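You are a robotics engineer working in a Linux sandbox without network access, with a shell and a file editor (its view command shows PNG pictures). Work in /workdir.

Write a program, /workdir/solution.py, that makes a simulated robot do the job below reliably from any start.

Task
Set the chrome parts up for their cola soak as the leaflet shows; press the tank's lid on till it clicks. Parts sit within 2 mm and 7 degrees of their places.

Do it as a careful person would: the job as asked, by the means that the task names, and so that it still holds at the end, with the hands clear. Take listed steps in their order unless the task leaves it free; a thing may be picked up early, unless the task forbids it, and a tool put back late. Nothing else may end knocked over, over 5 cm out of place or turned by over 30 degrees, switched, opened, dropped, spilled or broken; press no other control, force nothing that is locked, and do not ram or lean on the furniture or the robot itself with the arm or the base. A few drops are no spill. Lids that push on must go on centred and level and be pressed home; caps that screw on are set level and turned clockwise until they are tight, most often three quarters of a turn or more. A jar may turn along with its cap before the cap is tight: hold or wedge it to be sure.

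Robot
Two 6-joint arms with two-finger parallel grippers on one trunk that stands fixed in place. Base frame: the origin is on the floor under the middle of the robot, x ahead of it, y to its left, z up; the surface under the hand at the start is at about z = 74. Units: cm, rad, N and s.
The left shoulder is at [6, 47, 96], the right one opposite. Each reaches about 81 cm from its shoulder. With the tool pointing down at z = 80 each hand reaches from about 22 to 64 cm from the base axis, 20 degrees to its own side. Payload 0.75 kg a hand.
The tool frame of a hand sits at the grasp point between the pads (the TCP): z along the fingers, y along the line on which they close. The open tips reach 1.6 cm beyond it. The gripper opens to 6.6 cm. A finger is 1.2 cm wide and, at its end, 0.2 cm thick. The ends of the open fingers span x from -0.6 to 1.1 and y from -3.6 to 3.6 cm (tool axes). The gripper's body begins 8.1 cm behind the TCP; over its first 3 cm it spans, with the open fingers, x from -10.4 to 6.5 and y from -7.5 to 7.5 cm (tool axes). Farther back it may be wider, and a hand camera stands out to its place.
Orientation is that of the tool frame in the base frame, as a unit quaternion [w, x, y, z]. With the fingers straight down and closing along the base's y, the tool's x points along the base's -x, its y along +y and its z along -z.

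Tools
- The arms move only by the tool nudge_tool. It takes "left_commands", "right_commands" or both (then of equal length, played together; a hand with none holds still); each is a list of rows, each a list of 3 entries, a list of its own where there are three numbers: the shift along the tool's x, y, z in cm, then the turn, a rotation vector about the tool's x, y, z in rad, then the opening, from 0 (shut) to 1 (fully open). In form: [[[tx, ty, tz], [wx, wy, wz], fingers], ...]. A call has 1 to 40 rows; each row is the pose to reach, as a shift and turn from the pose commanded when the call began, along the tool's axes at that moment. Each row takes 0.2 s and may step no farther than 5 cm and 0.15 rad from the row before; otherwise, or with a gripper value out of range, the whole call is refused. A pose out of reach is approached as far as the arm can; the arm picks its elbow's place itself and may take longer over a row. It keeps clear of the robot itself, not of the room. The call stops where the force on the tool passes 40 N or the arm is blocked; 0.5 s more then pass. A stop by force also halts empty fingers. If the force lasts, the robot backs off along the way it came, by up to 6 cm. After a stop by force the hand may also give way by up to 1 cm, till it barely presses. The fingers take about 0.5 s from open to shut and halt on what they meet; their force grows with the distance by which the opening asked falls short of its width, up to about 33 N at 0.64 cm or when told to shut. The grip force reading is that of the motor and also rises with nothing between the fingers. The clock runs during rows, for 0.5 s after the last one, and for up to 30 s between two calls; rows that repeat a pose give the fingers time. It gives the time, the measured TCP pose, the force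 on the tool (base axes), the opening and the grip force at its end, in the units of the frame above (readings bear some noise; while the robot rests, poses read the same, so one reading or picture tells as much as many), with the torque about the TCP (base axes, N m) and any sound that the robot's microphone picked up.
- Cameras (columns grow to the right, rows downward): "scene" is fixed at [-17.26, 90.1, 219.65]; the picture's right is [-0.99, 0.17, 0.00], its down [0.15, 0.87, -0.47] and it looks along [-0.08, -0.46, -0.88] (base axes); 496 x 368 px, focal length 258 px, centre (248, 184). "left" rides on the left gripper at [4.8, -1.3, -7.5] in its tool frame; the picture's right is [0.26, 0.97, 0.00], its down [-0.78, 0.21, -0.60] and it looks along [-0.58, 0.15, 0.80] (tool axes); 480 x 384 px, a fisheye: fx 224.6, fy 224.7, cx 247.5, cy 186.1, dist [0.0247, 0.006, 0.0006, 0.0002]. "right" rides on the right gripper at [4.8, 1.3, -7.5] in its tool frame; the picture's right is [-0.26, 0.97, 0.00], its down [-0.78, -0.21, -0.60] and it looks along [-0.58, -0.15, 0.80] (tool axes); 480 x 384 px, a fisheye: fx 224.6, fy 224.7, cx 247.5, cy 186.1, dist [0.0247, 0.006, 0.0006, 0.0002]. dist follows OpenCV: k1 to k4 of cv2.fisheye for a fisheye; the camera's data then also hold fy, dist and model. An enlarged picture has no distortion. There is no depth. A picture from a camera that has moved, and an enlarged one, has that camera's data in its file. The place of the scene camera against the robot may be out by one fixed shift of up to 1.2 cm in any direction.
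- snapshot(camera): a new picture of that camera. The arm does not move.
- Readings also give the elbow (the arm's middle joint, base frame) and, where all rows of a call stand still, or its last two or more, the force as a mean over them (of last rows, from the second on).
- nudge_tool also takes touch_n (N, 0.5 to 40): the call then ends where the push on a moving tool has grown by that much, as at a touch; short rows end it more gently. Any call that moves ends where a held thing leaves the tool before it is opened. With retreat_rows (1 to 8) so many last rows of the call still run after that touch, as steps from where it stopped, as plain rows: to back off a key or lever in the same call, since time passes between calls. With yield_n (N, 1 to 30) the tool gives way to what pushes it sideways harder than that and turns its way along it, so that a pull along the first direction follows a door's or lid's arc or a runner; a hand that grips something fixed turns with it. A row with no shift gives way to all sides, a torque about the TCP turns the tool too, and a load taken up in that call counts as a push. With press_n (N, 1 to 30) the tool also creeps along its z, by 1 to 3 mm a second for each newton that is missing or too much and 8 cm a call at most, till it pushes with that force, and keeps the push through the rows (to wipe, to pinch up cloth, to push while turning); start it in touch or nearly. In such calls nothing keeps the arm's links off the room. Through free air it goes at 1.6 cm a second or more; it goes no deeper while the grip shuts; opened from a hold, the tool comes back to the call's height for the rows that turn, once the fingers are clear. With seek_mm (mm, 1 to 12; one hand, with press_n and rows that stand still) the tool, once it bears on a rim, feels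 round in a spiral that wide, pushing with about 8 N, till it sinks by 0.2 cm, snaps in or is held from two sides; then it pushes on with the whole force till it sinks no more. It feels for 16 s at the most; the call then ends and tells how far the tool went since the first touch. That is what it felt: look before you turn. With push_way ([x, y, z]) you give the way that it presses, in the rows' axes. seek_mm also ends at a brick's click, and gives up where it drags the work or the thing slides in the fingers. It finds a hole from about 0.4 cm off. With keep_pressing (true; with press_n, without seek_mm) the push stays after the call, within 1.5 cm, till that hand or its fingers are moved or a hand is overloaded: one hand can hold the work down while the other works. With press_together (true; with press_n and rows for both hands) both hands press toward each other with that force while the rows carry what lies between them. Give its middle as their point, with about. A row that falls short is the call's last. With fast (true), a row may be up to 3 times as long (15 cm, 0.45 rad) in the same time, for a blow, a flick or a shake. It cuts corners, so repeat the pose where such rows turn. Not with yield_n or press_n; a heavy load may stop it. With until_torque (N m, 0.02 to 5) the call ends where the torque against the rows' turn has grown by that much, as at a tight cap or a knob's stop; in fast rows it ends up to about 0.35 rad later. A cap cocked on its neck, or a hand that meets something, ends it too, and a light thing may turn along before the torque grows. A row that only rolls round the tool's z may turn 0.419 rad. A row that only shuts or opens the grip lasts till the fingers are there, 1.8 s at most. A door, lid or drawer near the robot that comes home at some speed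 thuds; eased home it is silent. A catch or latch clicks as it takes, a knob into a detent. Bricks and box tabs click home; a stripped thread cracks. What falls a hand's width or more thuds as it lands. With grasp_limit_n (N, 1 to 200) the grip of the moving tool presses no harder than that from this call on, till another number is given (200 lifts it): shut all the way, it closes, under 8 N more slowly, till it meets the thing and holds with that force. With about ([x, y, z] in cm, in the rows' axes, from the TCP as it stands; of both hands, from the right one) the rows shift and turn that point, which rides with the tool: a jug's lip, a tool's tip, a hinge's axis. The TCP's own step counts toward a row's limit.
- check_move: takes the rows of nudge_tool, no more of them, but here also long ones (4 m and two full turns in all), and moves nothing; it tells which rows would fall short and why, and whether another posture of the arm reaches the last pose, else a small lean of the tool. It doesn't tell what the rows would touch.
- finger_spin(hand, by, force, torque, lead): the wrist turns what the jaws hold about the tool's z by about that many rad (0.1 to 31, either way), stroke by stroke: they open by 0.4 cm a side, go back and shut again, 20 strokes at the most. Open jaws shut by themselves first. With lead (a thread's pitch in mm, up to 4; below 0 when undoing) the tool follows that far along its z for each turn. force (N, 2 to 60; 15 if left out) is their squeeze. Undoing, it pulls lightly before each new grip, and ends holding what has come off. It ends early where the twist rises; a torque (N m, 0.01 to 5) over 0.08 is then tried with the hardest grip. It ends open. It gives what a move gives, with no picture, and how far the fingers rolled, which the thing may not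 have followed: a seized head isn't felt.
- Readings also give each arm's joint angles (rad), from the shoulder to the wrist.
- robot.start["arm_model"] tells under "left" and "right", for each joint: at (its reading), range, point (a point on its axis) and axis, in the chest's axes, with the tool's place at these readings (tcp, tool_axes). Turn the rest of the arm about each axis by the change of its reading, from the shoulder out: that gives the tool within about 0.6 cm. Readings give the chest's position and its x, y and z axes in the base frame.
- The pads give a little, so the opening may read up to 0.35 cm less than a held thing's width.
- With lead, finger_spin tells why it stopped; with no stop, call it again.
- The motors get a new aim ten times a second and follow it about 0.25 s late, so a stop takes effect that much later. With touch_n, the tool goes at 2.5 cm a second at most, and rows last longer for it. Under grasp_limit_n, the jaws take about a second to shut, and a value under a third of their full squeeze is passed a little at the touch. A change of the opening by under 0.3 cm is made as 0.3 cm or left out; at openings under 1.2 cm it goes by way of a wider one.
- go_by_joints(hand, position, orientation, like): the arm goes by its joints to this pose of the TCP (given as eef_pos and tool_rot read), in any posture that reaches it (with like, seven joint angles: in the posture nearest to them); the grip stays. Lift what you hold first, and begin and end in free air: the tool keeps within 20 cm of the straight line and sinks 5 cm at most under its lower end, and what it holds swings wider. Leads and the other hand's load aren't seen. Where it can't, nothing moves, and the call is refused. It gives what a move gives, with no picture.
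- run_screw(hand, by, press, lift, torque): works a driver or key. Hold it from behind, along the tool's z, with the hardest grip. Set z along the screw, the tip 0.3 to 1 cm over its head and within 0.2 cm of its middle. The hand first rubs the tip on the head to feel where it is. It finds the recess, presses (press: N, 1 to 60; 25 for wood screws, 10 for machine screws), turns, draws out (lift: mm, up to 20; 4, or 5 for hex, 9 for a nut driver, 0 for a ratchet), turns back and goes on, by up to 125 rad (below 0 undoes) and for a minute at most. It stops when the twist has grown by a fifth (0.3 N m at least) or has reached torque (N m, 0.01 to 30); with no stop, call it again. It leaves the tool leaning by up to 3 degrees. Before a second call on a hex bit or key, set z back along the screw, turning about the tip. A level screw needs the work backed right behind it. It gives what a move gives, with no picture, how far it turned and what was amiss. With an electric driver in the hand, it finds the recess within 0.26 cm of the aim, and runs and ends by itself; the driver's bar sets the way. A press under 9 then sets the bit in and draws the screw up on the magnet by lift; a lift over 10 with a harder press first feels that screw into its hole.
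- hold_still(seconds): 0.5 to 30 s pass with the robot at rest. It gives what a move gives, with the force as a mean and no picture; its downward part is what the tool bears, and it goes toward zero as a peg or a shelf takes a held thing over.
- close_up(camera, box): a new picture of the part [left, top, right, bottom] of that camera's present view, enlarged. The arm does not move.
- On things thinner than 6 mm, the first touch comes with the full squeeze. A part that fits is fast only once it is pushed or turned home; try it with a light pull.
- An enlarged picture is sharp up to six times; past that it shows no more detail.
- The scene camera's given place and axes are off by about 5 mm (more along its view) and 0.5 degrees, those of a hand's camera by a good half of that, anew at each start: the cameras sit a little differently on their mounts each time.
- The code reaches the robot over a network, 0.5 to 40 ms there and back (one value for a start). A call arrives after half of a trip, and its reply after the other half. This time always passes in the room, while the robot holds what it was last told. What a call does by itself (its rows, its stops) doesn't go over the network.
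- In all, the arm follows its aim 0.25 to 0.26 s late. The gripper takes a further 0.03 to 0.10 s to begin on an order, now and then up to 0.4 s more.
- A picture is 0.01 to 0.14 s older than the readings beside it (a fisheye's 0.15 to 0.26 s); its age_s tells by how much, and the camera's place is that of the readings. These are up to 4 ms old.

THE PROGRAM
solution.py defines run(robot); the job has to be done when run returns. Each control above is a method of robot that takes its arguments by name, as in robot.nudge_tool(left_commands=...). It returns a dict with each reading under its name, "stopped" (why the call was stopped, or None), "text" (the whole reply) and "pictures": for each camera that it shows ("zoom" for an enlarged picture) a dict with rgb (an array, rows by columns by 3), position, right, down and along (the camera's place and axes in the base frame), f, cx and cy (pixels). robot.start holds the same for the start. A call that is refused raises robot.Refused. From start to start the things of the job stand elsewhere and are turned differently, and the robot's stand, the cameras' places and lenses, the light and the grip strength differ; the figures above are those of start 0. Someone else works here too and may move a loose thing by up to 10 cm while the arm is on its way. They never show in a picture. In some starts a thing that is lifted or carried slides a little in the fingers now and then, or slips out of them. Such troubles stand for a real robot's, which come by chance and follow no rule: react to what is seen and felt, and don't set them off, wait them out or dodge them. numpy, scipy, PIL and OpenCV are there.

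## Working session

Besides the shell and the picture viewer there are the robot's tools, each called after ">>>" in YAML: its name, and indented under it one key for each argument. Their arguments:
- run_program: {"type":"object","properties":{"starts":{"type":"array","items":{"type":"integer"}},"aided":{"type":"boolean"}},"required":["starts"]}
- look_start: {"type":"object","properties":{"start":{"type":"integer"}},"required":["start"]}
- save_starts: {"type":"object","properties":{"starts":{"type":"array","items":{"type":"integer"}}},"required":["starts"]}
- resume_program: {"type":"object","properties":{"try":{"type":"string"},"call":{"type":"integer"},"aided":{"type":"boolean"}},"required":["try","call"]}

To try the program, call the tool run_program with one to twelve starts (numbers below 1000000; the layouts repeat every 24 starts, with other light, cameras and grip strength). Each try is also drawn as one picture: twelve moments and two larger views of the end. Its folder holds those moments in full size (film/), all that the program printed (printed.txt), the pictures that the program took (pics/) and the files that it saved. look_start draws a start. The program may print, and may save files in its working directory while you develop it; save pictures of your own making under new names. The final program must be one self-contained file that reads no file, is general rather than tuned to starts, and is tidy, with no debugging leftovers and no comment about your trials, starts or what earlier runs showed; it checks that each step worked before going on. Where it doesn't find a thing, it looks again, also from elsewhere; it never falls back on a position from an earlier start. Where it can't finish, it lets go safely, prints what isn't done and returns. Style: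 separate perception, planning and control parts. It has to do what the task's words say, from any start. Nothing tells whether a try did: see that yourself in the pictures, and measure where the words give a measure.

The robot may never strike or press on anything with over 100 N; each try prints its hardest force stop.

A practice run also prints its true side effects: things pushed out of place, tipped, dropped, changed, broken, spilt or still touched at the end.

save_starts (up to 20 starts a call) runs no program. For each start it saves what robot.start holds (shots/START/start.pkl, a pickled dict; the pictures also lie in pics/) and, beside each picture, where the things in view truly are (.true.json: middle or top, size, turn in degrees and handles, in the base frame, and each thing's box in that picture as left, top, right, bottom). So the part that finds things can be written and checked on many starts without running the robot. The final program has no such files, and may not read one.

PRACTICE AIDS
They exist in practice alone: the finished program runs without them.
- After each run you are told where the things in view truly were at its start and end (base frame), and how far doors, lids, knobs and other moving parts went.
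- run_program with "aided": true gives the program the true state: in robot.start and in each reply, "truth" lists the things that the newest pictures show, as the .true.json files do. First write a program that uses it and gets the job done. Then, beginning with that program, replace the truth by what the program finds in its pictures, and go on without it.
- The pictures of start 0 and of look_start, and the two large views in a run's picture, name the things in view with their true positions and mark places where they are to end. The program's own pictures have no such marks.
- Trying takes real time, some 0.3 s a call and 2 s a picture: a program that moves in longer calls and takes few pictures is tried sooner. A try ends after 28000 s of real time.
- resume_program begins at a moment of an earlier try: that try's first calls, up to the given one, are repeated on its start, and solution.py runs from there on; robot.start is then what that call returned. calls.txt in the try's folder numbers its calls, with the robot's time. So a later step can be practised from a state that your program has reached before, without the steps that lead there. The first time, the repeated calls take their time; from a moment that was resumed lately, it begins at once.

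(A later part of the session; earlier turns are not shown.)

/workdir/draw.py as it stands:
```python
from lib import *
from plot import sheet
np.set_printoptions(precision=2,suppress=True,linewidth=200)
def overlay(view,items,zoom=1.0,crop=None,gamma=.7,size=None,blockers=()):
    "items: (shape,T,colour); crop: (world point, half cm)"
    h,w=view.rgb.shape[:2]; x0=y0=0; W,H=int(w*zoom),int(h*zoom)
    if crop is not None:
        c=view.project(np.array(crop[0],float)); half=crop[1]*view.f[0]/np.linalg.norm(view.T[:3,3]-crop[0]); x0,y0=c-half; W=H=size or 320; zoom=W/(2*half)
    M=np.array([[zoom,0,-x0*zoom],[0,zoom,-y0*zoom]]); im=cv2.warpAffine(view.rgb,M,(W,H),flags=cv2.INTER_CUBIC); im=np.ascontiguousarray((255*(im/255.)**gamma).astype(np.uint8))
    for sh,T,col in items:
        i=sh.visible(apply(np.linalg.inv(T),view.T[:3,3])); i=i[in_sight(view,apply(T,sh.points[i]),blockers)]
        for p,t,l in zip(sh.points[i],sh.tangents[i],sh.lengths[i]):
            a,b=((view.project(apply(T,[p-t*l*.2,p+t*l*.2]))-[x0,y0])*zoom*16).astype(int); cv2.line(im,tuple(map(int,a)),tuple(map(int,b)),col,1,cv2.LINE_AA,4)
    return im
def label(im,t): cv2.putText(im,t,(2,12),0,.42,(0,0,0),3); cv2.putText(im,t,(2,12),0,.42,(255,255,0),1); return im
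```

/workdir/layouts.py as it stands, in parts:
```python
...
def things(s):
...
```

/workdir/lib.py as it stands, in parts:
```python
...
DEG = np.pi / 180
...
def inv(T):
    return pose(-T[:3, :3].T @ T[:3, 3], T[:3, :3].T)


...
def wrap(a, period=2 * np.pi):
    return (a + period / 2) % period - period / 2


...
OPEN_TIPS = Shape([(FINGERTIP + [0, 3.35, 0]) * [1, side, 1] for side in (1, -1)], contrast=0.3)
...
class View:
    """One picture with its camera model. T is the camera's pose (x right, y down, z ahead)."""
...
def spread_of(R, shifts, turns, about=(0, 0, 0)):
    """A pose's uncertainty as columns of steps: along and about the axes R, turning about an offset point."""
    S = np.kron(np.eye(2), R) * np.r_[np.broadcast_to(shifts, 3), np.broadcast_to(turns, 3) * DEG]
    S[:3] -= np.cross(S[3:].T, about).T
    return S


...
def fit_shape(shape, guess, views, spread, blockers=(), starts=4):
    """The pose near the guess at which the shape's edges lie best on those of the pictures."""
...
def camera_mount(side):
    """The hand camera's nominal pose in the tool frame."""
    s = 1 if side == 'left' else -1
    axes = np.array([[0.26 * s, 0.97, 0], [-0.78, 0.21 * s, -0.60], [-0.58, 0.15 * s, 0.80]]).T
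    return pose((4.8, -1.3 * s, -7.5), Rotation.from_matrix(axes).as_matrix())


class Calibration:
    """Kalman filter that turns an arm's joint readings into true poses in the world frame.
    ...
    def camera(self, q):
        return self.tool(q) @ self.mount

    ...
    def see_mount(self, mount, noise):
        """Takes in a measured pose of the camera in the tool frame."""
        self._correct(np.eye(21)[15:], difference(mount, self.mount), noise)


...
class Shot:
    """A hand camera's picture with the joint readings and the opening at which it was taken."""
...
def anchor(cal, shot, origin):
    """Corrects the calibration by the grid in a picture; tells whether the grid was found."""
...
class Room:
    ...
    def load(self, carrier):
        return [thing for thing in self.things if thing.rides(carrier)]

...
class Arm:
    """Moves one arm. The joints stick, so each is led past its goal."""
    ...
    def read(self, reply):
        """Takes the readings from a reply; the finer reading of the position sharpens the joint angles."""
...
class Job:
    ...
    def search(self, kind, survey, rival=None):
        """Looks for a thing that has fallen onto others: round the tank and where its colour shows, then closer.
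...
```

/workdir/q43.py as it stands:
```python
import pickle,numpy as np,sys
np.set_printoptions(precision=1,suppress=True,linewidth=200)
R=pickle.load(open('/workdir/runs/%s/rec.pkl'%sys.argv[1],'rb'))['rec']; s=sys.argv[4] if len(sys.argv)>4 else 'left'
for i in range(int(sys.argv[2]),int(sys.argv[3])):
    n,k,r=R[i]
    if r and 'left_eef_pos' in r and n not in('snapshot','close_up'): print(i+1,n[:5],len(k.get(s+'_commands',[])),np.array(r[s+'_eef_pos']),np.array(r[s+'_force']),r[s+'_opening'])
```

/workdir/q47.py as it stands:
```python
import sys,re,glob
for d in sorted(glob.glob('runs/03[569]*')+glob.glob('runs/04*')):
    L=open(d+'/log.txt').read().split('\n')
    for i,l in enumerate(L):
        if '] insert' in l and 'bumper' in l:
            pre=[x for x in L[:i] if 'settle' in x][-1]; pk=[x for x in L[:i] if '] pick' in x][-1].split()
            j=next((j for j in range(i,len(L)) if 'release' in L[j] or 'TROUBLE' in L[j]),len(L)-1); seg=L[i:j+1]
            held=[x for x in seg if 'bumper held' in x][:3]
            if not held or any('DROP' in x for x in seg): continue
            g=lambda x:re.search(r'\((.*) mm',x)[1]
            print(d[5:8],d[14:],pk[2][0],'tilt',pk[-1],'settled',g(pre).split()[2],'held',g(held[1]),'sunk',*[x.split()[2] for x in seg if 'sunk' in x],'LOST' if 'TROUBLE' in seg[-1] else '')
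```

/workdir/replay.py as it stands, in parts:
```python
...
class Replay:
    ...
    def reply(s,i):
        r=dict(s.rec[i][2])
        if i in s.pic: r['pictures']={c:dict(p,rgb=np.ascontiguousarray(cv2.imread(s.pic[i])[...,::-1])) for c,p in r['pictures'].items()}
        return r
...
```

```bash
cd /workdir; cat sv.py replay.py | head -80; ls runs/041_start108/pics | head -8; ls runs | wc -l; du -sh runs; df -h . | tail -1
```

```text
from draw import *
import pickle,glob,time,os,re
from layouts import things
class A: pass
def load(path):
    D=pickle.load(open(path,'rb')); arms=[]; shots={}
    for side in('left','right'):
        a=A(); a.side=side; a.kin=Kinematics(D['start']['arm_model'][side],np.round(D['start']['chest position'],1)); arms.append(a)
        shots[a]=[Shot(e['pic'],e['q'],6.6) for e in D['log'] if e['side']==side]
    origin,views=calibrate(arms,shots)
    s=int(re.search(r'start(\d+)',path)[1]); tr=[t for t in things(s%24) if 'size' in t]
    yc=[t for t in tr if t['name'].endswith('tank')][0]['centre'][1]
    off=wrap(origin-[39.8,yc],10)   # world = base + off
    return arms,origin,views,tr,off
if __name__=='__main__':
    ims=[]
    for f in sorted(glob.glob('runs/*/survey.pkl'))[-2:]:
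        t=time.time(); arms,origin,views,tr,off=load(f); print(f,len(views),off,time.time()-t,[(np.degrees(a.cal.x[:6]),a.cal.x[12:18]) for a in arms])
        ims+=[cv2.resize(v.rgb,None,fx=.7,fy=.7,interpolation=cv2.INTER_AREA) for v in views[::1][:10]]
    sheet(ims,5)
from draw import *
import pickle,glob,re,time,lib
from layouts import things
class End(Exception): pass
Arm.heard=""
class Replay:
    class Refused(Exception): pass
    def __init__(s,d):
        s.d=d; D=pickle.load(open(d+'/rec.pkl','rb')); s.rec=D['rec']; s.start=D['start']; s.i=0
        s.files=sorted(glob.glob(d+'/pics/*.png')); s.files=[f for f in s.files if not f.split('/')[-1].startswith('000')]
        s.off=0; s.files.sort(key=lambda f:int(f.split('/')[-1].split('_')[0])); s.pic={}; k=0
        for i,(n,_,r) in enumerate(s.rec):
            if r and r.get('pictures'): s.pic[i]=s.files[k] if k<len(s.files) else None; k+=1
    def reply(s,i):
        r=dict(s.rec[i][2])
        if i in s.pic: r['pictures']={c:dict(p,rgb=np.ascontiguousarray(cv2.imread(s.pic[i])[...,::-1])) for c,p in r['pictures'].items()}
        return r
    def __getattr__(s,n):
        def f(**k):
            while s.i<len(s.rec) and s.rec[s.i][0]!=n: s.i+=1
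            if s.i>=len(s.rec): raise End
            s.i+=1
            if s.rec[s.i-1][2] is None: raise s.Refused()
            return s.reply(s.i-1)
        return f
def first_survey(d):
    R=Replay(d); arms=[Arm(R,x) for x in('left','right')]; shots={a:[] for a in arms}; seen=[]
    for i,(n,k,r) in enumerate(R.rec):
        if n=='snapshot':
            a=arms[k['camera']=='right']
            if len(seen)==14 or (seen and seen[-1]=='right' and a.side=='left'): break
            a.read(R.rec[i-1][2]); shots[a].append(Shot(R.reply(i)['pictures'][a.side],a.q,a.opening)); seen.append(a.side)
    origin,views=calibrate(arms,shots); B=Board(views,origin); [B.mute(v) for v in views]
    tr=[t for t in things(int(re.search(r'start(\d+)',d)[1])%24) if 'size' in t]; yc=[t for t in tr if t['name'].endswith('tank')][0]['centre'][1]
    return arms,B,views,tr,wrap(origin-[39.8,yc],10)
def load_ck(d,n):
    "the job at a checkpoint, with a Replay as its robot"
    R=Replay(d); names=dict(vars(lib),robot=R)
    class U(pickle.Unpickler):
        def persistent_load(s,k): return names[k] if isinstance(k,str) else names[k[0]][k[1]]
    _,_,job=U(open(f'{d}/ck{n}.pkl','rb')).load(); R.i=n; return job,R
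def fmt(d): return '(%.1f %.1f %.1f mm; %.1f %.1f %.1f deg)'%tuple(np.asarray(d)*np.r_[10,10,10,57.3,57.3,57.3])
def views_of(job,R,a,b):
    "yields (call,arm,view) for each snapshot"
    for i in range(a,b):
        n,k,r=R.rec[i]
        if r and 'left_joint angles' in r and n not in('snapshot','close_up'):
            for x in job.arms: x.read(r)
        if n=='snapshot':
            arm=job.arms[k['camera']=='right']; shot=Shot(R.reply(i)['pictures'][arm.side],arm.q,arm.opening); c=arm.cal.camera(arm.q); ok=anchor(arm.cal,shot,job.room.board.origin); v=shot.view(arm.cal); job.room.board.mute(v); v.ok=ok; v.fix=difference(v.T,c); yield i+1,arm,v
000_left.json
000_left.png
000_right.json
000_right.png
000_scene.json
000_scene.png
006_left.json
006_left.png
111
11G	runs
/dev/vda        252G   13G   69G  16% /
```

```bash
cd /workdir && cat > q50.py <<'E'
from replay import *
import sys
from multiprocessing import Pool
def one(d):
    try:
        R=Replay(d); arms=[Arm(R,x) for x in('left','right')]; shots={a:[] for a in arms}; seen=[]
        for i,(n,k,r) in enumerate(R.rec):
            if n=='snapshot':
                a=arms[k['camera']=='right']
                if len(seen)==14 or (seen and seen[-1]=='right' and a.side=='left'): break
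                a.read(R.rec[i-1][2]); shots[a].append(Shot(R.reply(i)['pictures'][a.side],a.q,a.opening)); seen.append(a.side)
        if R.rec[0][0]=='': return None
        tr=[t for t in things(int(re.search(r'start(\d+)',d)[1])%24) if 'size' in t]; yc=[t for t in tr if t['name'].endswith('tank')][0]['centre'][1]
        out=[]
        for a in arms:
            S=shots[a]; nominal=inv(camera_mount(a.side))
            tips=fit_shape(OPEN_TIPS,nominal,[View(s.picture,np.eye(4)) for s in S[:6]],spread_of(np.eye(3),0.25,0.3,-nominal[:3,3]))
            T=[]
            for first in range(len(S)):
                cal,cams=Calibration(a.kin,a.side),{}
                cal.see_mount(inv(tips.T),np.diag([0.05]*3+[0.3*DEG]*3)**2)
                for s in (S[first:]+S[:first])*2:
                    if s not in cams and anchor(cal,s,(0,0)): cams[s]=cal.camera(s.q)
                T.append((len(cams),*wrap(cal.x[12:14]+[39.8,yc],10),S.index(list(cams)[0]) if cams else -1,*np.sqrt(np.diag(cal.P)[12:14])))
            out.append(np.array(T))
        return d,out
    except Exception as e: return None
if __name__=='__main__':
    D=[d for d in sorted(glob.glob('runs/*')) if int(d[5:8])>=26]
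    with Pool(2) as p: res=[r for r in p.map(one,D,1) if r]
    pickle.dump(res,open('cal_stats.pkl','wb'))
E
export OMP_NUM_THREADS=1 OPENBLAS_NUM_THREADS=1; time timeout 570 python3 q50.py; ls -la cal_stats.pkl
```

```text
-rw-r--r-- 1 agent agent 62783 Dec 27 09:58 cal_stats.pkl
real	2m25.857s
user	4m11.218s
sys	0m34.156s
```

```bash
cd /workdir && cat > q51.py <<'E'
import pickle,numpy as np
np.set_printoptions(precision=2,suppress=True,linewidth=200)
res=pickle.load(open('cal_stats.pkl','rb')); print(len(res))
S=[]
for d,out in res:
    med=[np.median(T[T[:,0]==T[:,0].max()][:,1:3],0) for T in out]; S.append(np.r_[med[0],med[1]])
    for side,T,m in zip('LR',out,med):
        bad=abs(T[:,1:3]-m).max(1)>0.8
        if bad.any() or T[:,0].max()<6 or len(set(T[:,3]))<3: print(d[5:],side,'n',T[:,0].astype(int),'first',T[:,3].astype(int),'bad',[(int(t[0]),round(t[1],1),round(t[2],1)) for t in T[bad]] if bad.any() else '',m)
S=np.array(S); print(S.mean(0),S.std(0),abs(S).max(0)); D=S[:,:2]-S[:,2:]; print(D.std(0),np.sort(abs(D),0)[-6:].T); print(np.mean([o[0][0,4:] for _,o in res],0))
E
python3 q51.py | sed 's/np.float64//g'
```

```text
78
041_start108 R n [7 7 7 7 7 7 7] first [0 1 2 3 4 5 6] bad [(7, (-3.5), (-0.4))] [ 0.55 -0.38]
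[-0.13  0.08  0.02 -0.12] [0.49 0.17 0.52 0.22] [1.13 0.62 0.95 0.62]
[0.71 0.24] [[1.21 1.22 1.24 1.67 1.7  1.76]
 [0.59 0.61 0.64 0.64 0.65 0.69]]
[0.14 0.16]
```

```bash
cd /workdir && cat sel.sh; ./sel.sh 041_start113 255 300 170; echo; ./sel.sh 041_start123 525 549 170; echo; ./sel.sh 041_start124 235 265 170
```

```text
#!/bin/sh
awk -v a=$2 -v b=$3 '{n=substr($1,2)+0} n>=a&&n<=b' runs/$1/log.txt | grep -v -e CHECK -e 'anchor True' | cut -c1-${4:-200}
[266] fit tank q0.62 seen 193 (0.1 -0.0 0.0 mm; -0.1 -0.1 -0.0 deg)
[266] fit rack q0.55 seen 385 (-0.7 0.5 0.3 mm; 0.2 0.2 -0.4 deg)
[266] fit rim q0.62 seen 48 (0.3 -0.2 0.2 mm; -0.3 -0.2 -0.0 deg)
[266] fit rim q0.63 seen 48 (0.4 -0.3 0.2 mm; -0.7 -0.9 -0.0 deg)
[266] fit rim q0.62 seen 47 (-0.3 0.4 0.1 mm; 0.4 -0.5 -0.0 deg)
[266] fit rim q0.63 seen 47 (-0.1 0.7 -0.2 mm; 1.5 -1.0 -0.0 deg)
[266] height rim 0.03 (0.3 -0.2 0.2 mm; -0.3 -0.2 -0.0 deg)
[266] height rim 0.03 (-0.3 0.4 0.1 mm; 0.4 -0.5 -0.0 deg)
[266] STATE ack(0.12 -0.16 0.58 0/0) rim(4.72 0.03 0.42 -165/0) rim(-4.74 -0.03 0.41 -180/1)
[266] pick left grille 3.6 tilt 28
[272] fit grille q0.69 seen 42 (-0.0 0.0 -0.0 mm; -0.0 -0.0 0.0 deg)
[272] fit grille q0.70 seen 42 (-0.0 0.0 -0.0 mm; -0.0 -0.0 0.1 deg)
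[274] settle 0 0.10 (0.8 0.5 -0.4 mm; 0.2 -0.2 0.2 deg)
[275] settle 1 0.14 (1.2 0.1 1.7 mm; 0.0 -0.4 0.2 deg)
[279] settle 4 0.34 (-2.2 0.8 -3.2 mm; -0.1 0.1 0.4 deg)
[282] settle 3 0.11 (0.6 -0.0 2.0 mm; -0.2 -0.7 0.2 deg)
[283] settle 1 0.12 (-0.8 0.3 -1.0 mm; -0.1 -0.2 0.1 deg)
[285] insert left grille grille 
[285] TROUBLE Trouble('the grille cannot be set down as it is held')
[285] put_away left grille
[289] settle 1 0.04 (-0.3 0.5 0.4 mm; -0.1 -0.1 0.5 deg)
[293] sunk -0.02 -0.4 0.6 3.1 | -0.6 1.0 -0.1 | -0.4 0.8 -0.2 | 0.1 0.5 -0.2 p2.6 F7
[293] release left grille
[298] take_stock

[525] STATE ack(0.02 -0.01 0.55 -0/0) rim(-4.73 0.02 0.40 -15/0) rim(4.68 -0.00 0.39 165/1) lle(-0.02 3.65 0.41 -180/1) per(0.00 -3.60 0.40 0/0)
[525] check_load
[537] fit tank q0.70 seen 192 (0.0 -0.2 -0.1 mm; -0.2 -0.1 -0.1 deg)
[537] fit rack q0.55 seen 309 (-0.0 0.0 0.6 mm; 0.1 0.1 0.2 deg)
[537] fit rim q0.65 seen 46 (0.1 0.2 0.2 mm; 0.5 -0.1 0.0 deg)
[537] fit rim q0.65 seen 46 (0.1 0.2 0.3 mm; 0.9 -0.2 -0.0 deg)
[537] fit rim q0.65 seen 48 (-0.1 0.3 -0.0 mm; 0.2 -0.3 -0.0 deg)
[537] fit rim q0.65 seen 48 (0.1 0.4 -0.1 mm; 0.4 -0.7 -0.0 deg)
[537] fit grille q0.42 seen 69 (0.5 0.4 0.1 mm; -0.0 0.6 -0.2 deg)
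[537] fit grille q0.42 seen 69 (0.5 0.3 0.3 mm; -0.0 0.5 -0.2 deg)
[537] fit bumper q0.52 seen 69 (0.3 0.0 -0.6 mm; 0.6 0.5 0.1 deg)
[537] fit bumper q0.53 seen 69 (0.2 0.4 -1.2 mm; 0.9 0.6 0.1 deg)
[537] height rim 0.04 (0.1 0.2 0.2 mm; 0.5 -0.1 0.0 deg)
[537] height rim 0.01 (-0.1 0.3 -0.0 mm; 0.2 -0.3 -0.0 deg)
[537] height grille 0.03 (0.5 0.4 0.1 mm; -0.0 0.6 -0.2 deg)
[537] height bumper 0.02 (0.3 0.0 -0.6 mm; 0.6 0.5 0.1 deg)
[537] STATE ack(0.02 -0.01 0.61 -0/0) rim(-4.71 0.01 0.42 -15/1) rim(4.67 0.00 0.40 165/0) lle(-0.02 3.65 0.41 180/1) per(0.00 -3.57 0.34 0/1)
[537] pick right lid 3.1 tilt 36
[541] fit lid q0.61 seen 92 (-0.1 0.2 -0.5 mm; -0.0 -0.1 -0.2 deg)
[541] fit lid q0.61 seen 92 (-0.1 0.2 -0.5 mm; -0.0 -0.1 -0.2 deg)
[543] settle 0 0.01 (0.0 -0.1 -0.3 mm; -0.0 0.1 0.1 deg)
[544] settle 1 0.11 (-0.9 -0.7 -0.1 mm; -0.2 0.5 0.0 deg)
[546] settle 2 0.06 (0.5 0.2 0.3 mm; 0.1 -0.1 0.0 deg)
[548] TROUBLE Trouble('the fingers stand at 0.0 cm and do not hold the lid')

[239] STATE ack(0.00 0.00 0.50 0/0)
[239] check_load
[250] fit tank q0.57 seen 186 (-0.2 0.3 -0.3 mm; 0.4 0.8 0.3 deg)
[250] fit rack q0.51 seen 391 (-0.4 -0.1 1.0 mm; -0.2 0.1 -0.1 deg)
[250] STATE ack(0.01 -0.04 0.60 -0/0)
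[250] pick left rim 0.5 tilt 4
[256] fit rim q0.69 seen 28 (-0.0 -1.2 -0.5 mm; -2.3 0.3 0.0 deg)
[256] fit rim q0.68 seen 28 (-0.0 -1.2 -0.5 mm; -2.3 0.3 0.0 deg)
[258] settle 0 0.20 (1.7 0.8 1.7 mm; -0.1 -0.5 -0.0 deg)
[259] settle 1 0.15 (1.1 -0.3 2.2 mm; -0.3 -0.1 -0.1 deg)
[262] settle 3 0.10 (0.6 0.7 0.6 mm; -0.0 0.2 -0.2 deg)
[264] TROUBLE Trouble('the fingers stand at 0.0 cm and do not hold the rim')
```

```bash
cd /workdir && cat src/65_plan.py src/60_room.py
```

```text
# ======================================================================================
# Planning: grips and moves
# ======================================================================================

HOVER = 5.0
DETOUR = 1.8  # what it costs to set a thing down on the way, for the other arm to take it on
RELEASE = 0.45  # how much wider than a thing the fingers open to let it go


class Access:
    """What it costs one arm to hold a thing at any of some poses, grip by grip. Room is checked on demand."""

    def __init__(self, room, arm, thing, poses, picking, grips=None, extra=0.0):
        self.room, self.arm, self.thing, self.picking = room, arm, thing, picking
        self.grips = grips or thing.kind.grips
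        self.poses = np.array(poses)
        self.tools = self.poses @ np.array([grip.T for grip in self.grips])[:, None]
        sight = unit(PINCH - arm.cal.mount[:3, 3])
        self.costs = (np.maximum(*(strain(arm.cal.joints(raised(self.tools, height))) for height in (0, HOVER + 2)))
                      + 2 * (1 + self.tools[..., 2, 2]) + 1 + self.tools[..., 2, :3] @ sight + extra)
        self.checked = np.zeros(self.costs.shape, bool)

    def refine(self, g):
        """Adds the crowding to a grip's cheapest pose; tells whether that was still to be done."""
        p = self.costs[g].argmin()
        if self.checked[g, p]:
            return False
        self.checked[g, p] = True
        grip, tool = self.grips[g], self.tools[g, p]
        gap = grip.gap if self.picking else min(grip.gap, grip.width + RELEASE)
        crowding = self.room.crowding(tool, gap, [self.thing])
        if np.isfinite(crowding):
            crowding = max(crowding, self.room.crowding(raised(tool, 2.0), gap, [self.thing]))
        for closing in np.arange(grip.width, gap, 0.6) if self.picking else ():
            if np.isfinite(crowding) and self.room.gaps(hand_parts(tool, closing)[:2], [self.thing]).min() < 0:
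                crowding = np.inf
        self.costs[g, p] += crowding
        return True

    def options(self, count):
        """A plan for each of the cheapest grips."""
        plans = []
        while len(plans) < count and (plan := cheapest(self)):
            plans.append(plan)
            self.costs[self.grips.index(plan.grip)] = np.inf
        return plans


class Plan:
    """One arm's grip on a thing, with the thing's pose at each end of the move.

    offer is the plan by which the other arm holds the thing out to this one, if it does."""

    def __init__(self, cost, arm, thing, grip, poses, offer=None):
        self.cost, self.arm, self.thing, self.grip, self.poses, self.offer = cost, arm, thing, grip, poses, offer


def cheapest(*accesses):
    """The plan with the one grip that suits all these accesses of an arm best, or None."""
    first = accesses[0]
    while True:
        totals = sum(access.costs.min(1) for access in accesses) + [grip.cost for grip in first.grips]
        g = totals.argmin()
        if totals[g] == np.inf:
            return None
        if not any(access.refine(g) for access in accesses):
            poses = [access.poses[access.costs[g].argmin()] for access in accesses]
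            return Plan(totals[g], first.arm, first.thing, first.grips[g], poses)


def best_of(plans):
    return min((plan for plan in plans if plan), key=lambda plan: plan.cost, default=None)


def direct_plan(room, arms, thing, goals, extra=0.0, grips=None):
    """One arm picks the thing up and sets it down at one of the goals."""
    return best_of(cheapest(Access(room, arm, thing, thing.T @ thing.kind.turns, True, grips),
                            Access(room, arm, thing, goals, False, grips, extra)) for arm in arms)


def hands_apart(holding, taking):
    """Whether one hand can come to its grip on a thing while the other one holds it."""
    first = hand_parts(holding.T, holding.width + RELEASE)
    return all(gap_between(*a, *b) > (1.5 if WRIST in (a[0], b[0]) else 0.5) for back in (0, 3, 7)
               for a in first for b in hand_parts(taking.T @ pose(-back * UP), taking.gap))


def handover_plan(room, arms, thing, goals, extra=0.0):
    """One arm holds the thing out to the other, which takes it by another grip; so it is turned upright."""
    kind, plans = thing.kind, []
    grips = [grip for grip in kind.grips if grip.gap > grip.width + 1]
    air = np.array([pose((room.board.near + x, y, 93), R) @ pose(-kind.body.middle) for x in (-2, 3) for y in (-5, 0, 5)
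                    for R in Rotation.random(1200, random_state=0).as_matrix()])
    for giver, taker in (arms, arms[::-1]):
        picks = Access(room, giver, thing, thing.T @ kind.turns, True).options(20)
        ends = [(plan, turn) for plan in Access(room, taker, thing, goals, False, grips, extra).options(20)
                for turn in kind.turns[::1 if kind.period else 6]]
        if not picks or not ends:
            continue
        takes = [Grip(turn @ plan.grip.T, plan.grip.width) for plan, turn in ends]
        holding = Access(room, giver, thing, air, False, [plan.grip for plan in picks]).costs
        taking = Access(room, taker, thing, air, False, takes).costs
        totals = np.array([(costs + taking).min(1) + plan.cost for costs, plan in zip(holding, picks)])
        totals += [plan.cost for plan, _ in ends]
        for i, j in zip(*np.unravel_index(np.argsort(totals, None), totals.shape)):
            if totals[i, j] < np.inf and hands_apart(picks[i].grip, takes[j]):
                meeting = air[(holding[i] + taking[j]).argmin()]
                picks[i].poses.append(meeting)
                plans.append(Plan(totals[i, j], taker, thing, takes[j],
                                  [meeting, ends[j][0].poses[0] @ inv(ends[j][1])], picks[i]))
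                break
    return best_of(plans)


def seating_plan(room, arms, things, seat):
    """The next move of one of the things toward the seat, and whether it gets there or is a detour; or None."""
    kind, goals, station = seat.kind, seat.poses(room.one(seat.host_kind).T), room.one(tank_kind).T
    ideal = best_of(cheapest(Access(room, arm, things[0], goals, False, kind.seating)) for arm in arms)
    for planner in (direct_plan, handover_plan) if ideal else ():
        if planner is direct_plan:
            plan = best_of(direct_plan(room, arms, thing, goals, grips=kind.seating) for thing in things)
        else:
            plan = best_of(handover_plan(room, arms, thing, goals) for thing in things if kind not in SLOTTED)
        if plan and (plan.cost < ideal.cost + DETOUR + 0.8 or plan.thing.detours):
            return plan, True
        detour = best_of(planner(room, arms, thing, *parking_places(room, arms, thing, station, kind.parked))
                         for thing in things if thing.detours < 3)
        if plan or detour:
            arrives = plan and not (detour and detour.cost + DETOUR < plan.cost)
            return (plan, True) if arrives else (detour, False)
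    return None, False


def seating_costs(room, arm, thing, stations):
    """By seating grip and station: about what it costs an arm to seat a thing when the tank stands there."""
    goals = np.array([seat.poses(seat.host_in_tank)[::1 if thing.kind.period else 2]
                      for seat in SEATS if seat.kind is thing.kind])
    access = Access(room, arm, thing, (stations[:, None, None] @ goals).reshape(-1, 4, 4), False, thing.kind.seating)
    steep = access.tools[..., 2, 2] < -np.cos((23 if thing.kind.colour == 'grey' else 50) * DEG)
    return np.where(steep, access.costs, np.inf).reshape(-1, len(stations), *goals.shape[:2]).min(3).mean(2)


def station_costs(room, arms, stations):
    """For each station, about what it costs to draw the tank there and to bring the loose parts to it."""
    tank, total = room.one(tank_kind), 0
    for thing in room.things:
        if thing.kind.grips and thing.loose:
            picks = [Access(room, arm, thing, thing.T @ thing.kind.turns, True, thing.kind.seating).costs.min(1)[:, None]
                     for arm in arms]
            places = [Access(room, arm, tank, stations, False).costs if thing is tank
                      else seating_costs(room, arm, thing, stations) for arm in arms]
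            direct = np.add(picks, places).min((0, 1))
            if thing is tank:
                total += (direct + 1) * (abs(stations - tank.T).max((1, 2)) > 0)
            else:
                detour = DETOUR * (1 if thing.kind.body.radius < 7 else 5)
                total += np.minimum(direct, np.min(places, (0, 1)) + detour).clip(0, 15)
    return total


def plan_station(room, arms, stuck=()):
    """A place for the tank well within the arms' reach, and the things that are in its way there.

    The stuck things cannot be moved aside."""
    tank, footprint = room.one(tank_kind), Shape([block(8.2, 6.2, 0.8, -0.6, TANK_TOP)], spacing=1)
    stations = np.array([tank.T] + [pose((room.board.near + x, y, BOARD_Z), rot_z((yaw - 90) * DEG))
                                    for x in np.arange(6.5, 12, 1.6) for y in range(-14, 15, 2) for yaw in (-12, 0, 12)])
    stations = stations[1:] if room.board.beyond(*tank.T[:2, 3]) > -5 else stations
    others = [thing for thing in room.things if thing is not tank and not thing.rides(tank)]
    least = [min(0.8, gap_between(footprint, tank.T, thing.kind.body, thing.T)) for thing in others]
    best = (np.inf, None, [])
    for cost, station in sorted(zip(station_costs(room, arms, stations), stations), key=lambda option: option[0]):
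        if cost >= best[0]:
            break
        way = [moved(tank.T, difference(station, tank.T) * s) for s in (0.25, 0.5, 0.75)]
        blocking = [thing for thing, gap in zip(others, least)
                    if any(gap_between(footprint, T, thing.kind.body, thing.T) < gap for T in way)
                    or gap_between(footprint, station, thing.kind.body, thing.T) < (2.8 if thing.kind in SLOTTED else 1.5)]
        cost += sum(np.inf if thing in stuck or not thing.kind.grips else 0.8 if thing.kind.colour == 'grey' else 2
                    for thing in blocking)
        best = min(best, (cost, station, blocking), key=lambda option: option[0])
    if best[1] is None:
        raise Trouble('there is no room for the tank within reach')
    return best[1:]


def free_places(room, thing, rest, reserved=()):
    """Poses at which a thing can rest on level ground with room all round, and what speaks against each."""
    board, body, cell = room.board, thing.kind.body, 0.25
    corner = np.array([20, board.right - 1])
    free = np.zeros((int((board.near + 13) / cell), int((board.left - board.right + 2) / cell)), np.uint8)
    free[1:-1, 1:-1] = 1
    for shape, T in [(other.kind.body, other.T) for other in room.things if other is not thing] + list(reserved):
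        cells = np.round((apply(T, shape.corners)[:, :2] - corner) / cell).astype(np.int32)
        cv2.fillConvexPoly(free, cv2.convexHull(cells[:, ::-1].copy()), 0)
    places = np.array([pose((x, y, board.ground(x, y)), rot_z(yaw)) @ resting(body, rest)
                       for x in np.arange(27, 60, 2.0) for y in np.arange(board.right + 5, board.left - 4, 2.5)
                       for yaw in np.arange(0, 6.28, 30 * DEG)[:1 if rest[2, 2] > 0.9 and not thing.kind.period else None]])
    points = np.vstack([body.points[::4], body.face_points[::8]])
    x, y = np.moveaxis(points @ places[:, :2, :3].transpose(0, 2, 1) + places[:, None, :2, 3], 2, 0)
    space = ndimage.map_coordinates(ndimage.distance_transform_edt(free) * cell,
                                    [(x - corner[0]) / cell, (y - corner[1]) / cell], order=0).min(1)
    beyond = board.beyond(x, y)
    good = (space > 1.2) & ((beyond.min(1) > 0.8) | (beyond.max(1) < -0.4)) & (x.min(1) > 22.5)
    if not good.any():
        raise Trouble(f'there is no free place for the {thing.kind.name}')
    costs = np.linalg.norm(places[:, :3, 3] - thing.middle, axis=1) / 40 + np.maximum(4 - space, 0) / 2
    return places[good], (costs + 0.4 * (beyond.max(1) > 0))[good]


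def parking_places(room, arms, thing, station, rest):
    """Poses for a thing out of the tank's way, and their costs, which include that of going on to its seat."""
    tank = room.one(tank_kind)
    reserved = [(TANK_WALLS, moved(tank.T, difference(station, tank.T) * s)) for s in (0.5, 1)]
    places, costs = free_places(room, thing, rest, reserved)
    turns = thing.kind.turns[::1 if thing.kind.period else 3]
    places, costs = (places[:, None] @ turns).reshape(-1, 4, 4), np.repeat(costs, len(turns))
    onward = np.min([(Access(room, arm, thing, places, True, thing.kind.seating).costs
                      + seating_costs(room, arm, thing, station[None])).min(0) for arm in arms], 0)
    return places, costs + np.minimum(onward, 12)


def lookouts(arm, eye):
    """Tool poses that put the camera at the eye, looking about straight down, with their costs; the best first."""
    tools = np.array([pose(eye, UPSIDE_DOWN @ rot_z(roll) @ rot_x(-pitch)) @ inv(arm.cal.mount)
                      for roll in np.arange(0, 360, 15) * DEG for pitch in np.array([10, 20, 30]) * DEG])
    corners = np.vstack([apply(T, shape.corners) for shape, T in hand_parts(np.eye(4), FULL_OPENING)])
    points = corners @ tools[:, :3, :3].transpose(0, 2, 1) + tools[:, None, :3, 3]
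    joints = arm.cal.joints(tools)
    costs = strain(joints) + 0.15 * abs(joints - arm.q).sum(1) + 0.8 * np.arccos(-(tools @ arm.cal.mount)[:, 2, 2])
    costs[(points[..., 2].min(1) < CLUTTER_TOP + 1) | (points[..., 0].max(1) > 69)] = np.inf
    return [(costs[k], tools[k]) for k in np.argsort(costs) if costs[k] < np.inf]


def viewpoint(arms, thing, earlier=(), lift=0.0):
    """The cost, the arm and the tool pose of the look that shows most of a thing, well apart from earlier views."""
    points, options = apply(thing.T, thing.kind.shape.points[::3]), []
    top = max(points[:, 2].max(), BOARD_Z + TANK_TOP) + lift
    for arm, back, height, along in itertools.product(arms, (0, 4, 8, 12), (13.8, 16.8), (-7, 0, 7) if earlier else [0]):
        view, toward = View(arm.lens, None), unit((arm.kin.shoulder - thing.middle) * [1, 1, 0])
        eye = np.r_[thing.middle[:2], top + height] + back * toward + along * rot_z(yaw_of(thing.T)) @ X
        sameness = sum(max(0, 12 - np.linalg.norm(eye - other.T[:3, 3])) for other in earlier)
        for cost, tool in lookouts(arm, eye)[:12]:
            view.T = tool @ arm.cal.mount
            view.blockers = [(shape, T, 0.3) for shape, T in hand_parts(tool, FULL_OPENING)[:2]]
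            cost += np.linalg.norm((eye - thing.middle)[:2]) / 12 + height / 20 - 8 * in_sight(view, points).mean()
            options.append((cost + sameness, arm, tool))
    if not options:
        raise Trouble(f'no camera can get over the {thing.kind.name}')
    return min(options, key=lambda option: option[0])


# ======================================================================================
# Planning: room to move
# ======================================================================================

CLUTTER_TOP = 83.0  # nothing on or beside the board is higher, save for the leaflet and the can behind it


class Room:
    """The board and the things on and about it."""

    def __init__(self):
        self.board = None
        self.things = []
        self.heap = Thing(None, np.eye(4))  # carries what has fallen onto other things

    def one(self, kind):
        return next((thing for thing in self.things if thing.kind is kind), None)

    def load(self, carrier):
        return [thing for thing in self.things if thing.rides(carrier)]

    def forget(self, thing):
        self.things = [other for other in self.things if other is not thing and not other.rides(thing)]

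    def outside(self, points):
        """How far points keep from the leaflet, the robot's stand and what stands beside the board."""
        x, y, z = points.T
        beside = np.minimum(x - 20, np.minimum(self.board.left + 9 - y, y - self.board.right + 1))
        return np.minimum(self.board.near + 32.5 - x, np.maximum(beside, z - CLUTTER_TOP)).min()

    def above_ground(self, points):
        return (points[:, 2] - self.board.ground(points[:, 0], points[:, 1])).min()

    def gaps(self, parts, ignore=()):
        """The gap between some shapes and each of the things."""
        return np.array([min(gap_between(shape, T, thing.kind.body, thing.T) for shape, T in parts)
                         for thing in self.things if thing not in ignore] + [9.0])

    def crowding(self, tool, gap, ignore=(), least=0.03):
        """What it costs to have a hand at a pose: 0 with room to spare, inf where it touches something."""
        parts = hand_parts(tool, gap)
        fingers, wrist = (np.vstack([apply(T, shape.corners) for shape, T in some]) for some in (parts[:2], parts[2:]))
        if self.above_ground(fingers) < 0.08 or self.above_ground(wrist) < 0.8 or self.outside(np.r_[fingers, wrist]) < 0:
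            return np.inf
        gaps = np.minimum(self.gaps(parts[:2], ignore), self.gaps(parts[2:], ignore) - 0.4)
        return np.inf if gaps.min() < least else 3 * (np.maximum(0.5 - gaps, 0) ** 2 / 0.25).sum()

    def route(self, arm, goal):
        """Tool poses from over the arm's present pose to over the goal, only as high as the way calls for."""
        start, end = arm.q, arm.cal.joints(goal)
        count = int(max(np.linalg.norm(goal[:3, 3] - arm.T[:3, 3]), 20 * abs(end - start).max()) / 2.2) + 2
        load = self.load(arm)
        vias, heights = [], []
        for s in (1 - np.cos(np.linspace(0, np.pi, count + 1))) / 2:
            via = arm.cal.tool(start + (end - start) * s)
            via[2, 3] = arm.T[2, 3] + (goal[2, 3] - arm.T[2, 3]) * s
            for _ in range(40):
                parts = hand_parts(via, arm.gap) + [(thing.kind.body, via @ inv(arm.T) @ thing.T) for thing in load]
                points = np.vstack([apply(T, shape.corners) for shape, T in parts])
                lack = 1.5 - min(self.above_ground(points), self.gaps(parts, load).min())
                lack = lack if load else max(lack, CLUTTER_TOP - points[:, 2].min())
                if lack < 0.01:
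                    break
                via = raised(via, max(lack, 0.4))
            vias.append(via)
            heights.append(via[2, 3])
        heights = ndimage.maximum_filter1d(heights, 5)
        heights = np.minimum(np.maximum.accumulate(heights), np.maximum.accumulate(heights[::-1])[::-1])
        return [raised(via, height - via[2, 3]) for via, height in zip(vias, heights)]
```

```bash
cd /workdir && grep STOCK runs/041_start123/log.txt | cut -c1-250; python3 q43.py 041_start123 538 552 right;  grep STOCK runs/041_start124/log.txt | cut -c1-250; python3 q43.py 041_start124 253 267 left; python3 q47.py 2>&1 | tail -16 | cut -c1-200
```

```text
[69] STOCK ack(58.1 18.5 76.9 92/0) lid(61.1 -24.8 76.0 93/0) nel(38.0 9.8 77.2 0/4) ank(57.8 1.0 77.6 -90/0) and(45.3 -20.5 75.6 -0/0) rim(47.7 27.7 75.5 -0/0) rim(60.9 31.0 75.5 0/0) lle(45.6 -10.8 76.1 105/0) per(39.3 -13.9 75.9 88/3)
[604] STOCK ack(44.2 9.9 77.5 -78/0) nel(28.8 17.3 75.7 122/64) ank(44.2 10.0 77.7 -78/0) and(45.3 -20.5 75.6 -0/0) rim(43.2 14.5 76.5 -93/1) rim(45.2 5.4 76.5 87/1) lle(47.8 10.7 77.1 102/0) per(40.7 9.2 76.9 -78/1) lid(60.0 -19.1 76.0 93/0)
539 nudge 3 [ 60.7 -25.   82.7] [1.  0.  0.9] 6.6
540 hold_ 0 [ 60.7 -24.9  82.6] [1.4 0.4 1.4] 6.6
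542 nudge 3 [ 60.7 -24.9  82.6] [-1.1 -0.3  1.7] 4.6
543 nudge 3 [ 60.7 -25.   80.5] [0.5 0.  0.2] 4.6
544 go_by 0 [ 60.6 -25.   78.9] [-1.2 -0.9  1.4] 4.6
545 go_by 0 [ 60.8 -25.1  77.7] [-1.4 -0.6  0.3] 4.6
546 go_by 0 [ 60.8 -24.9  77.7] [ 1.1  1.7 -0.3] 4.6
547 go_by 0 [ 60.7 -24.9  77.7] [-1.3 -0.5  0. ] 4.6
548 nudge 3 [ 60.7 -24.9  77.8] [-1.8 -0.1 -0.3] 0.0
549 go_by 0 [ 60.8 -24.9  77.8] [-1.  -0.2  0.7] 0.0
550 nudge 3 [ 60.7 -24.9  77.8] [-0.4  1.  -0.8] 1.3
551 go_by 0 [ 60.7 -24.8  79.8] [ 2.5  0.6 -1.6] 1.3
552 nudge 4 [ 60.7 -24.9  84.1] [ 0.5  0.8 -2.4] 1.3
[68] STOCK ack(59.6 23.4 77.0 -90/0) lid(58.4 -24.5 76.0 176/0) nel(37.1 -16.4 76.5 -0/4) ank(58.2 0.9 77.6 -90/0) and(45.7 -20.6 75.6 0/0) rim(42.8 20.3 75.5 1/0) rim(51.1 35.1 75.6 1/3) lle(42.0 13.5 76.0 14/2) per(36.2 -2.2 75.8 27/4)
[170] STOCK ack(59.6 23.4 77.0 -90/0) lid(58.4 -24.5 76.0 176/0) nel(37.1 -16.4 76.5 -0/4) ank(58.2 0.9 77.6 -90/0) and(45.7 -20.6 75.6 0/0) rim(42.8 20.3 75.5 1/0) rim(51.1 35.1 75.6 1/3) lle(49.1 22.4 76.1 89/0) per(32.2 -1.3 75.4 136/0)
[321] STOCK ack(45.1 6.4 77.5 -101/0) lid(58.4 -24.5 76.0 176/0) nel(37.1 -16.4 76.5 -0/4) ank(45.1 6.4 77.7 -100/0) and(45.7 -20.6 75.6 0/0) rim(42.8 20.3 75.5 1/0) lle(49.1 22.4 76.1 89/0) per(32.2 -1.3 75.4 136/0) rim(42.6 33.2 75.5 -0/0)
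254 hold_ 0 [50.6 35.6 82. ] [-1.8  0.   1.7] 6.6
257 nudge 3 [50.5 35.6 82. ] [-0.3  1.3  0.3] 5.21
258 nudge 3 [50.6 35.6 79.9] [1.5 0.4 2. ] 5.21
259 go_by 0 [50.6 35.5 78.3] [-1.1  0.2  0.3] 5.21
260 go_by 0 [50.4 35.5 76.8] [-2.2  0.2  1.6] 5.21
261 go_by 0 [50.6 35.4 77.2] [ 1.9 -0.5 -2.7] 5.21
262 go_by 0 [50.5 35.6 77. ] [-1.8 -0.2  1.6] 5.21
263 go_by 0 [50.5 35.6 77. ] [-0.7  0.3 -0.7] 5.21
264 nudge 3 [50.5 35.6 77. ] [-0.8 -0.4 -0.2] 0.0
265 go_by 0 [50.5 35.6 77. ] [-1.1 -0.2 -0.6] 0.0
266 nudge 3 [50.5 35.6 77. ] [-1.2 -0.6  0.4] 1.29
267 go_by 0 [50.3 35.6 78.9] [-0.1 -1.3 -2.1] 1.29
040 114 l tilt 9 settled -0.2 held 1.3 -0.0 -2.4 sunk 0.82 0.69 LOST
040 114 l tilt 0 settled -0.3 held -1.0 0.1 -0.4 sunk -0.03 
040 115 l tilt 7 settled -0.6 held -0.7 -0.1 1.4 sunk 0.10 
040 116 l tilt 5 settled -0.7 held -0.2 0.1 -0.9 sunk 0.02 
040 117 l tilt 0 settled -0.0 held -0.8 0.1 -1.7 sunk 0.05 
041 109 r tilt 0 settled 0.9 held 0.2 -0.3 0.9 sunk -0.02 
041 113 l tilt 3 settled -1.7 held 0.5 -0.4 1.3 sunk 0.04 
041 114 l tilt 9 settled 0.7 held -2.8 0.3 3.5 sunk 0.97 1.19 1.08 0.91 0.52 
041 117 l tilt 5 settled -0.2 held -1.2 0.2 2.9 sunk 0.15 
041 118 l tilt 0 settled -0.3 held 4.0 0.0 -0.7 sunk 0.04 
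041 119 r tilt 5 settled -1.3 held -0.1 -0.1 -0.5 sunk -0.01 
041 120 l tilt 5 settled -0.4 held -1.3 -0.2 1.0 sunk 0.51 -0.03 
041 121 l tilt 5 settled -0.3 held 0.3 -0.1 -0.9 sunk 0.16 
041 122 l tilt 0 settled -0.6 held -0.5 -0.2 1.1 sunk -0.07 
041 123 l tilt 0 settled -0.9 held -0.7 -0.1 0.2 sunk 0.03 
041 124 l tilt 0 settled 0.4 held -0.5 0.1 0.2 sunk -0.05 
```

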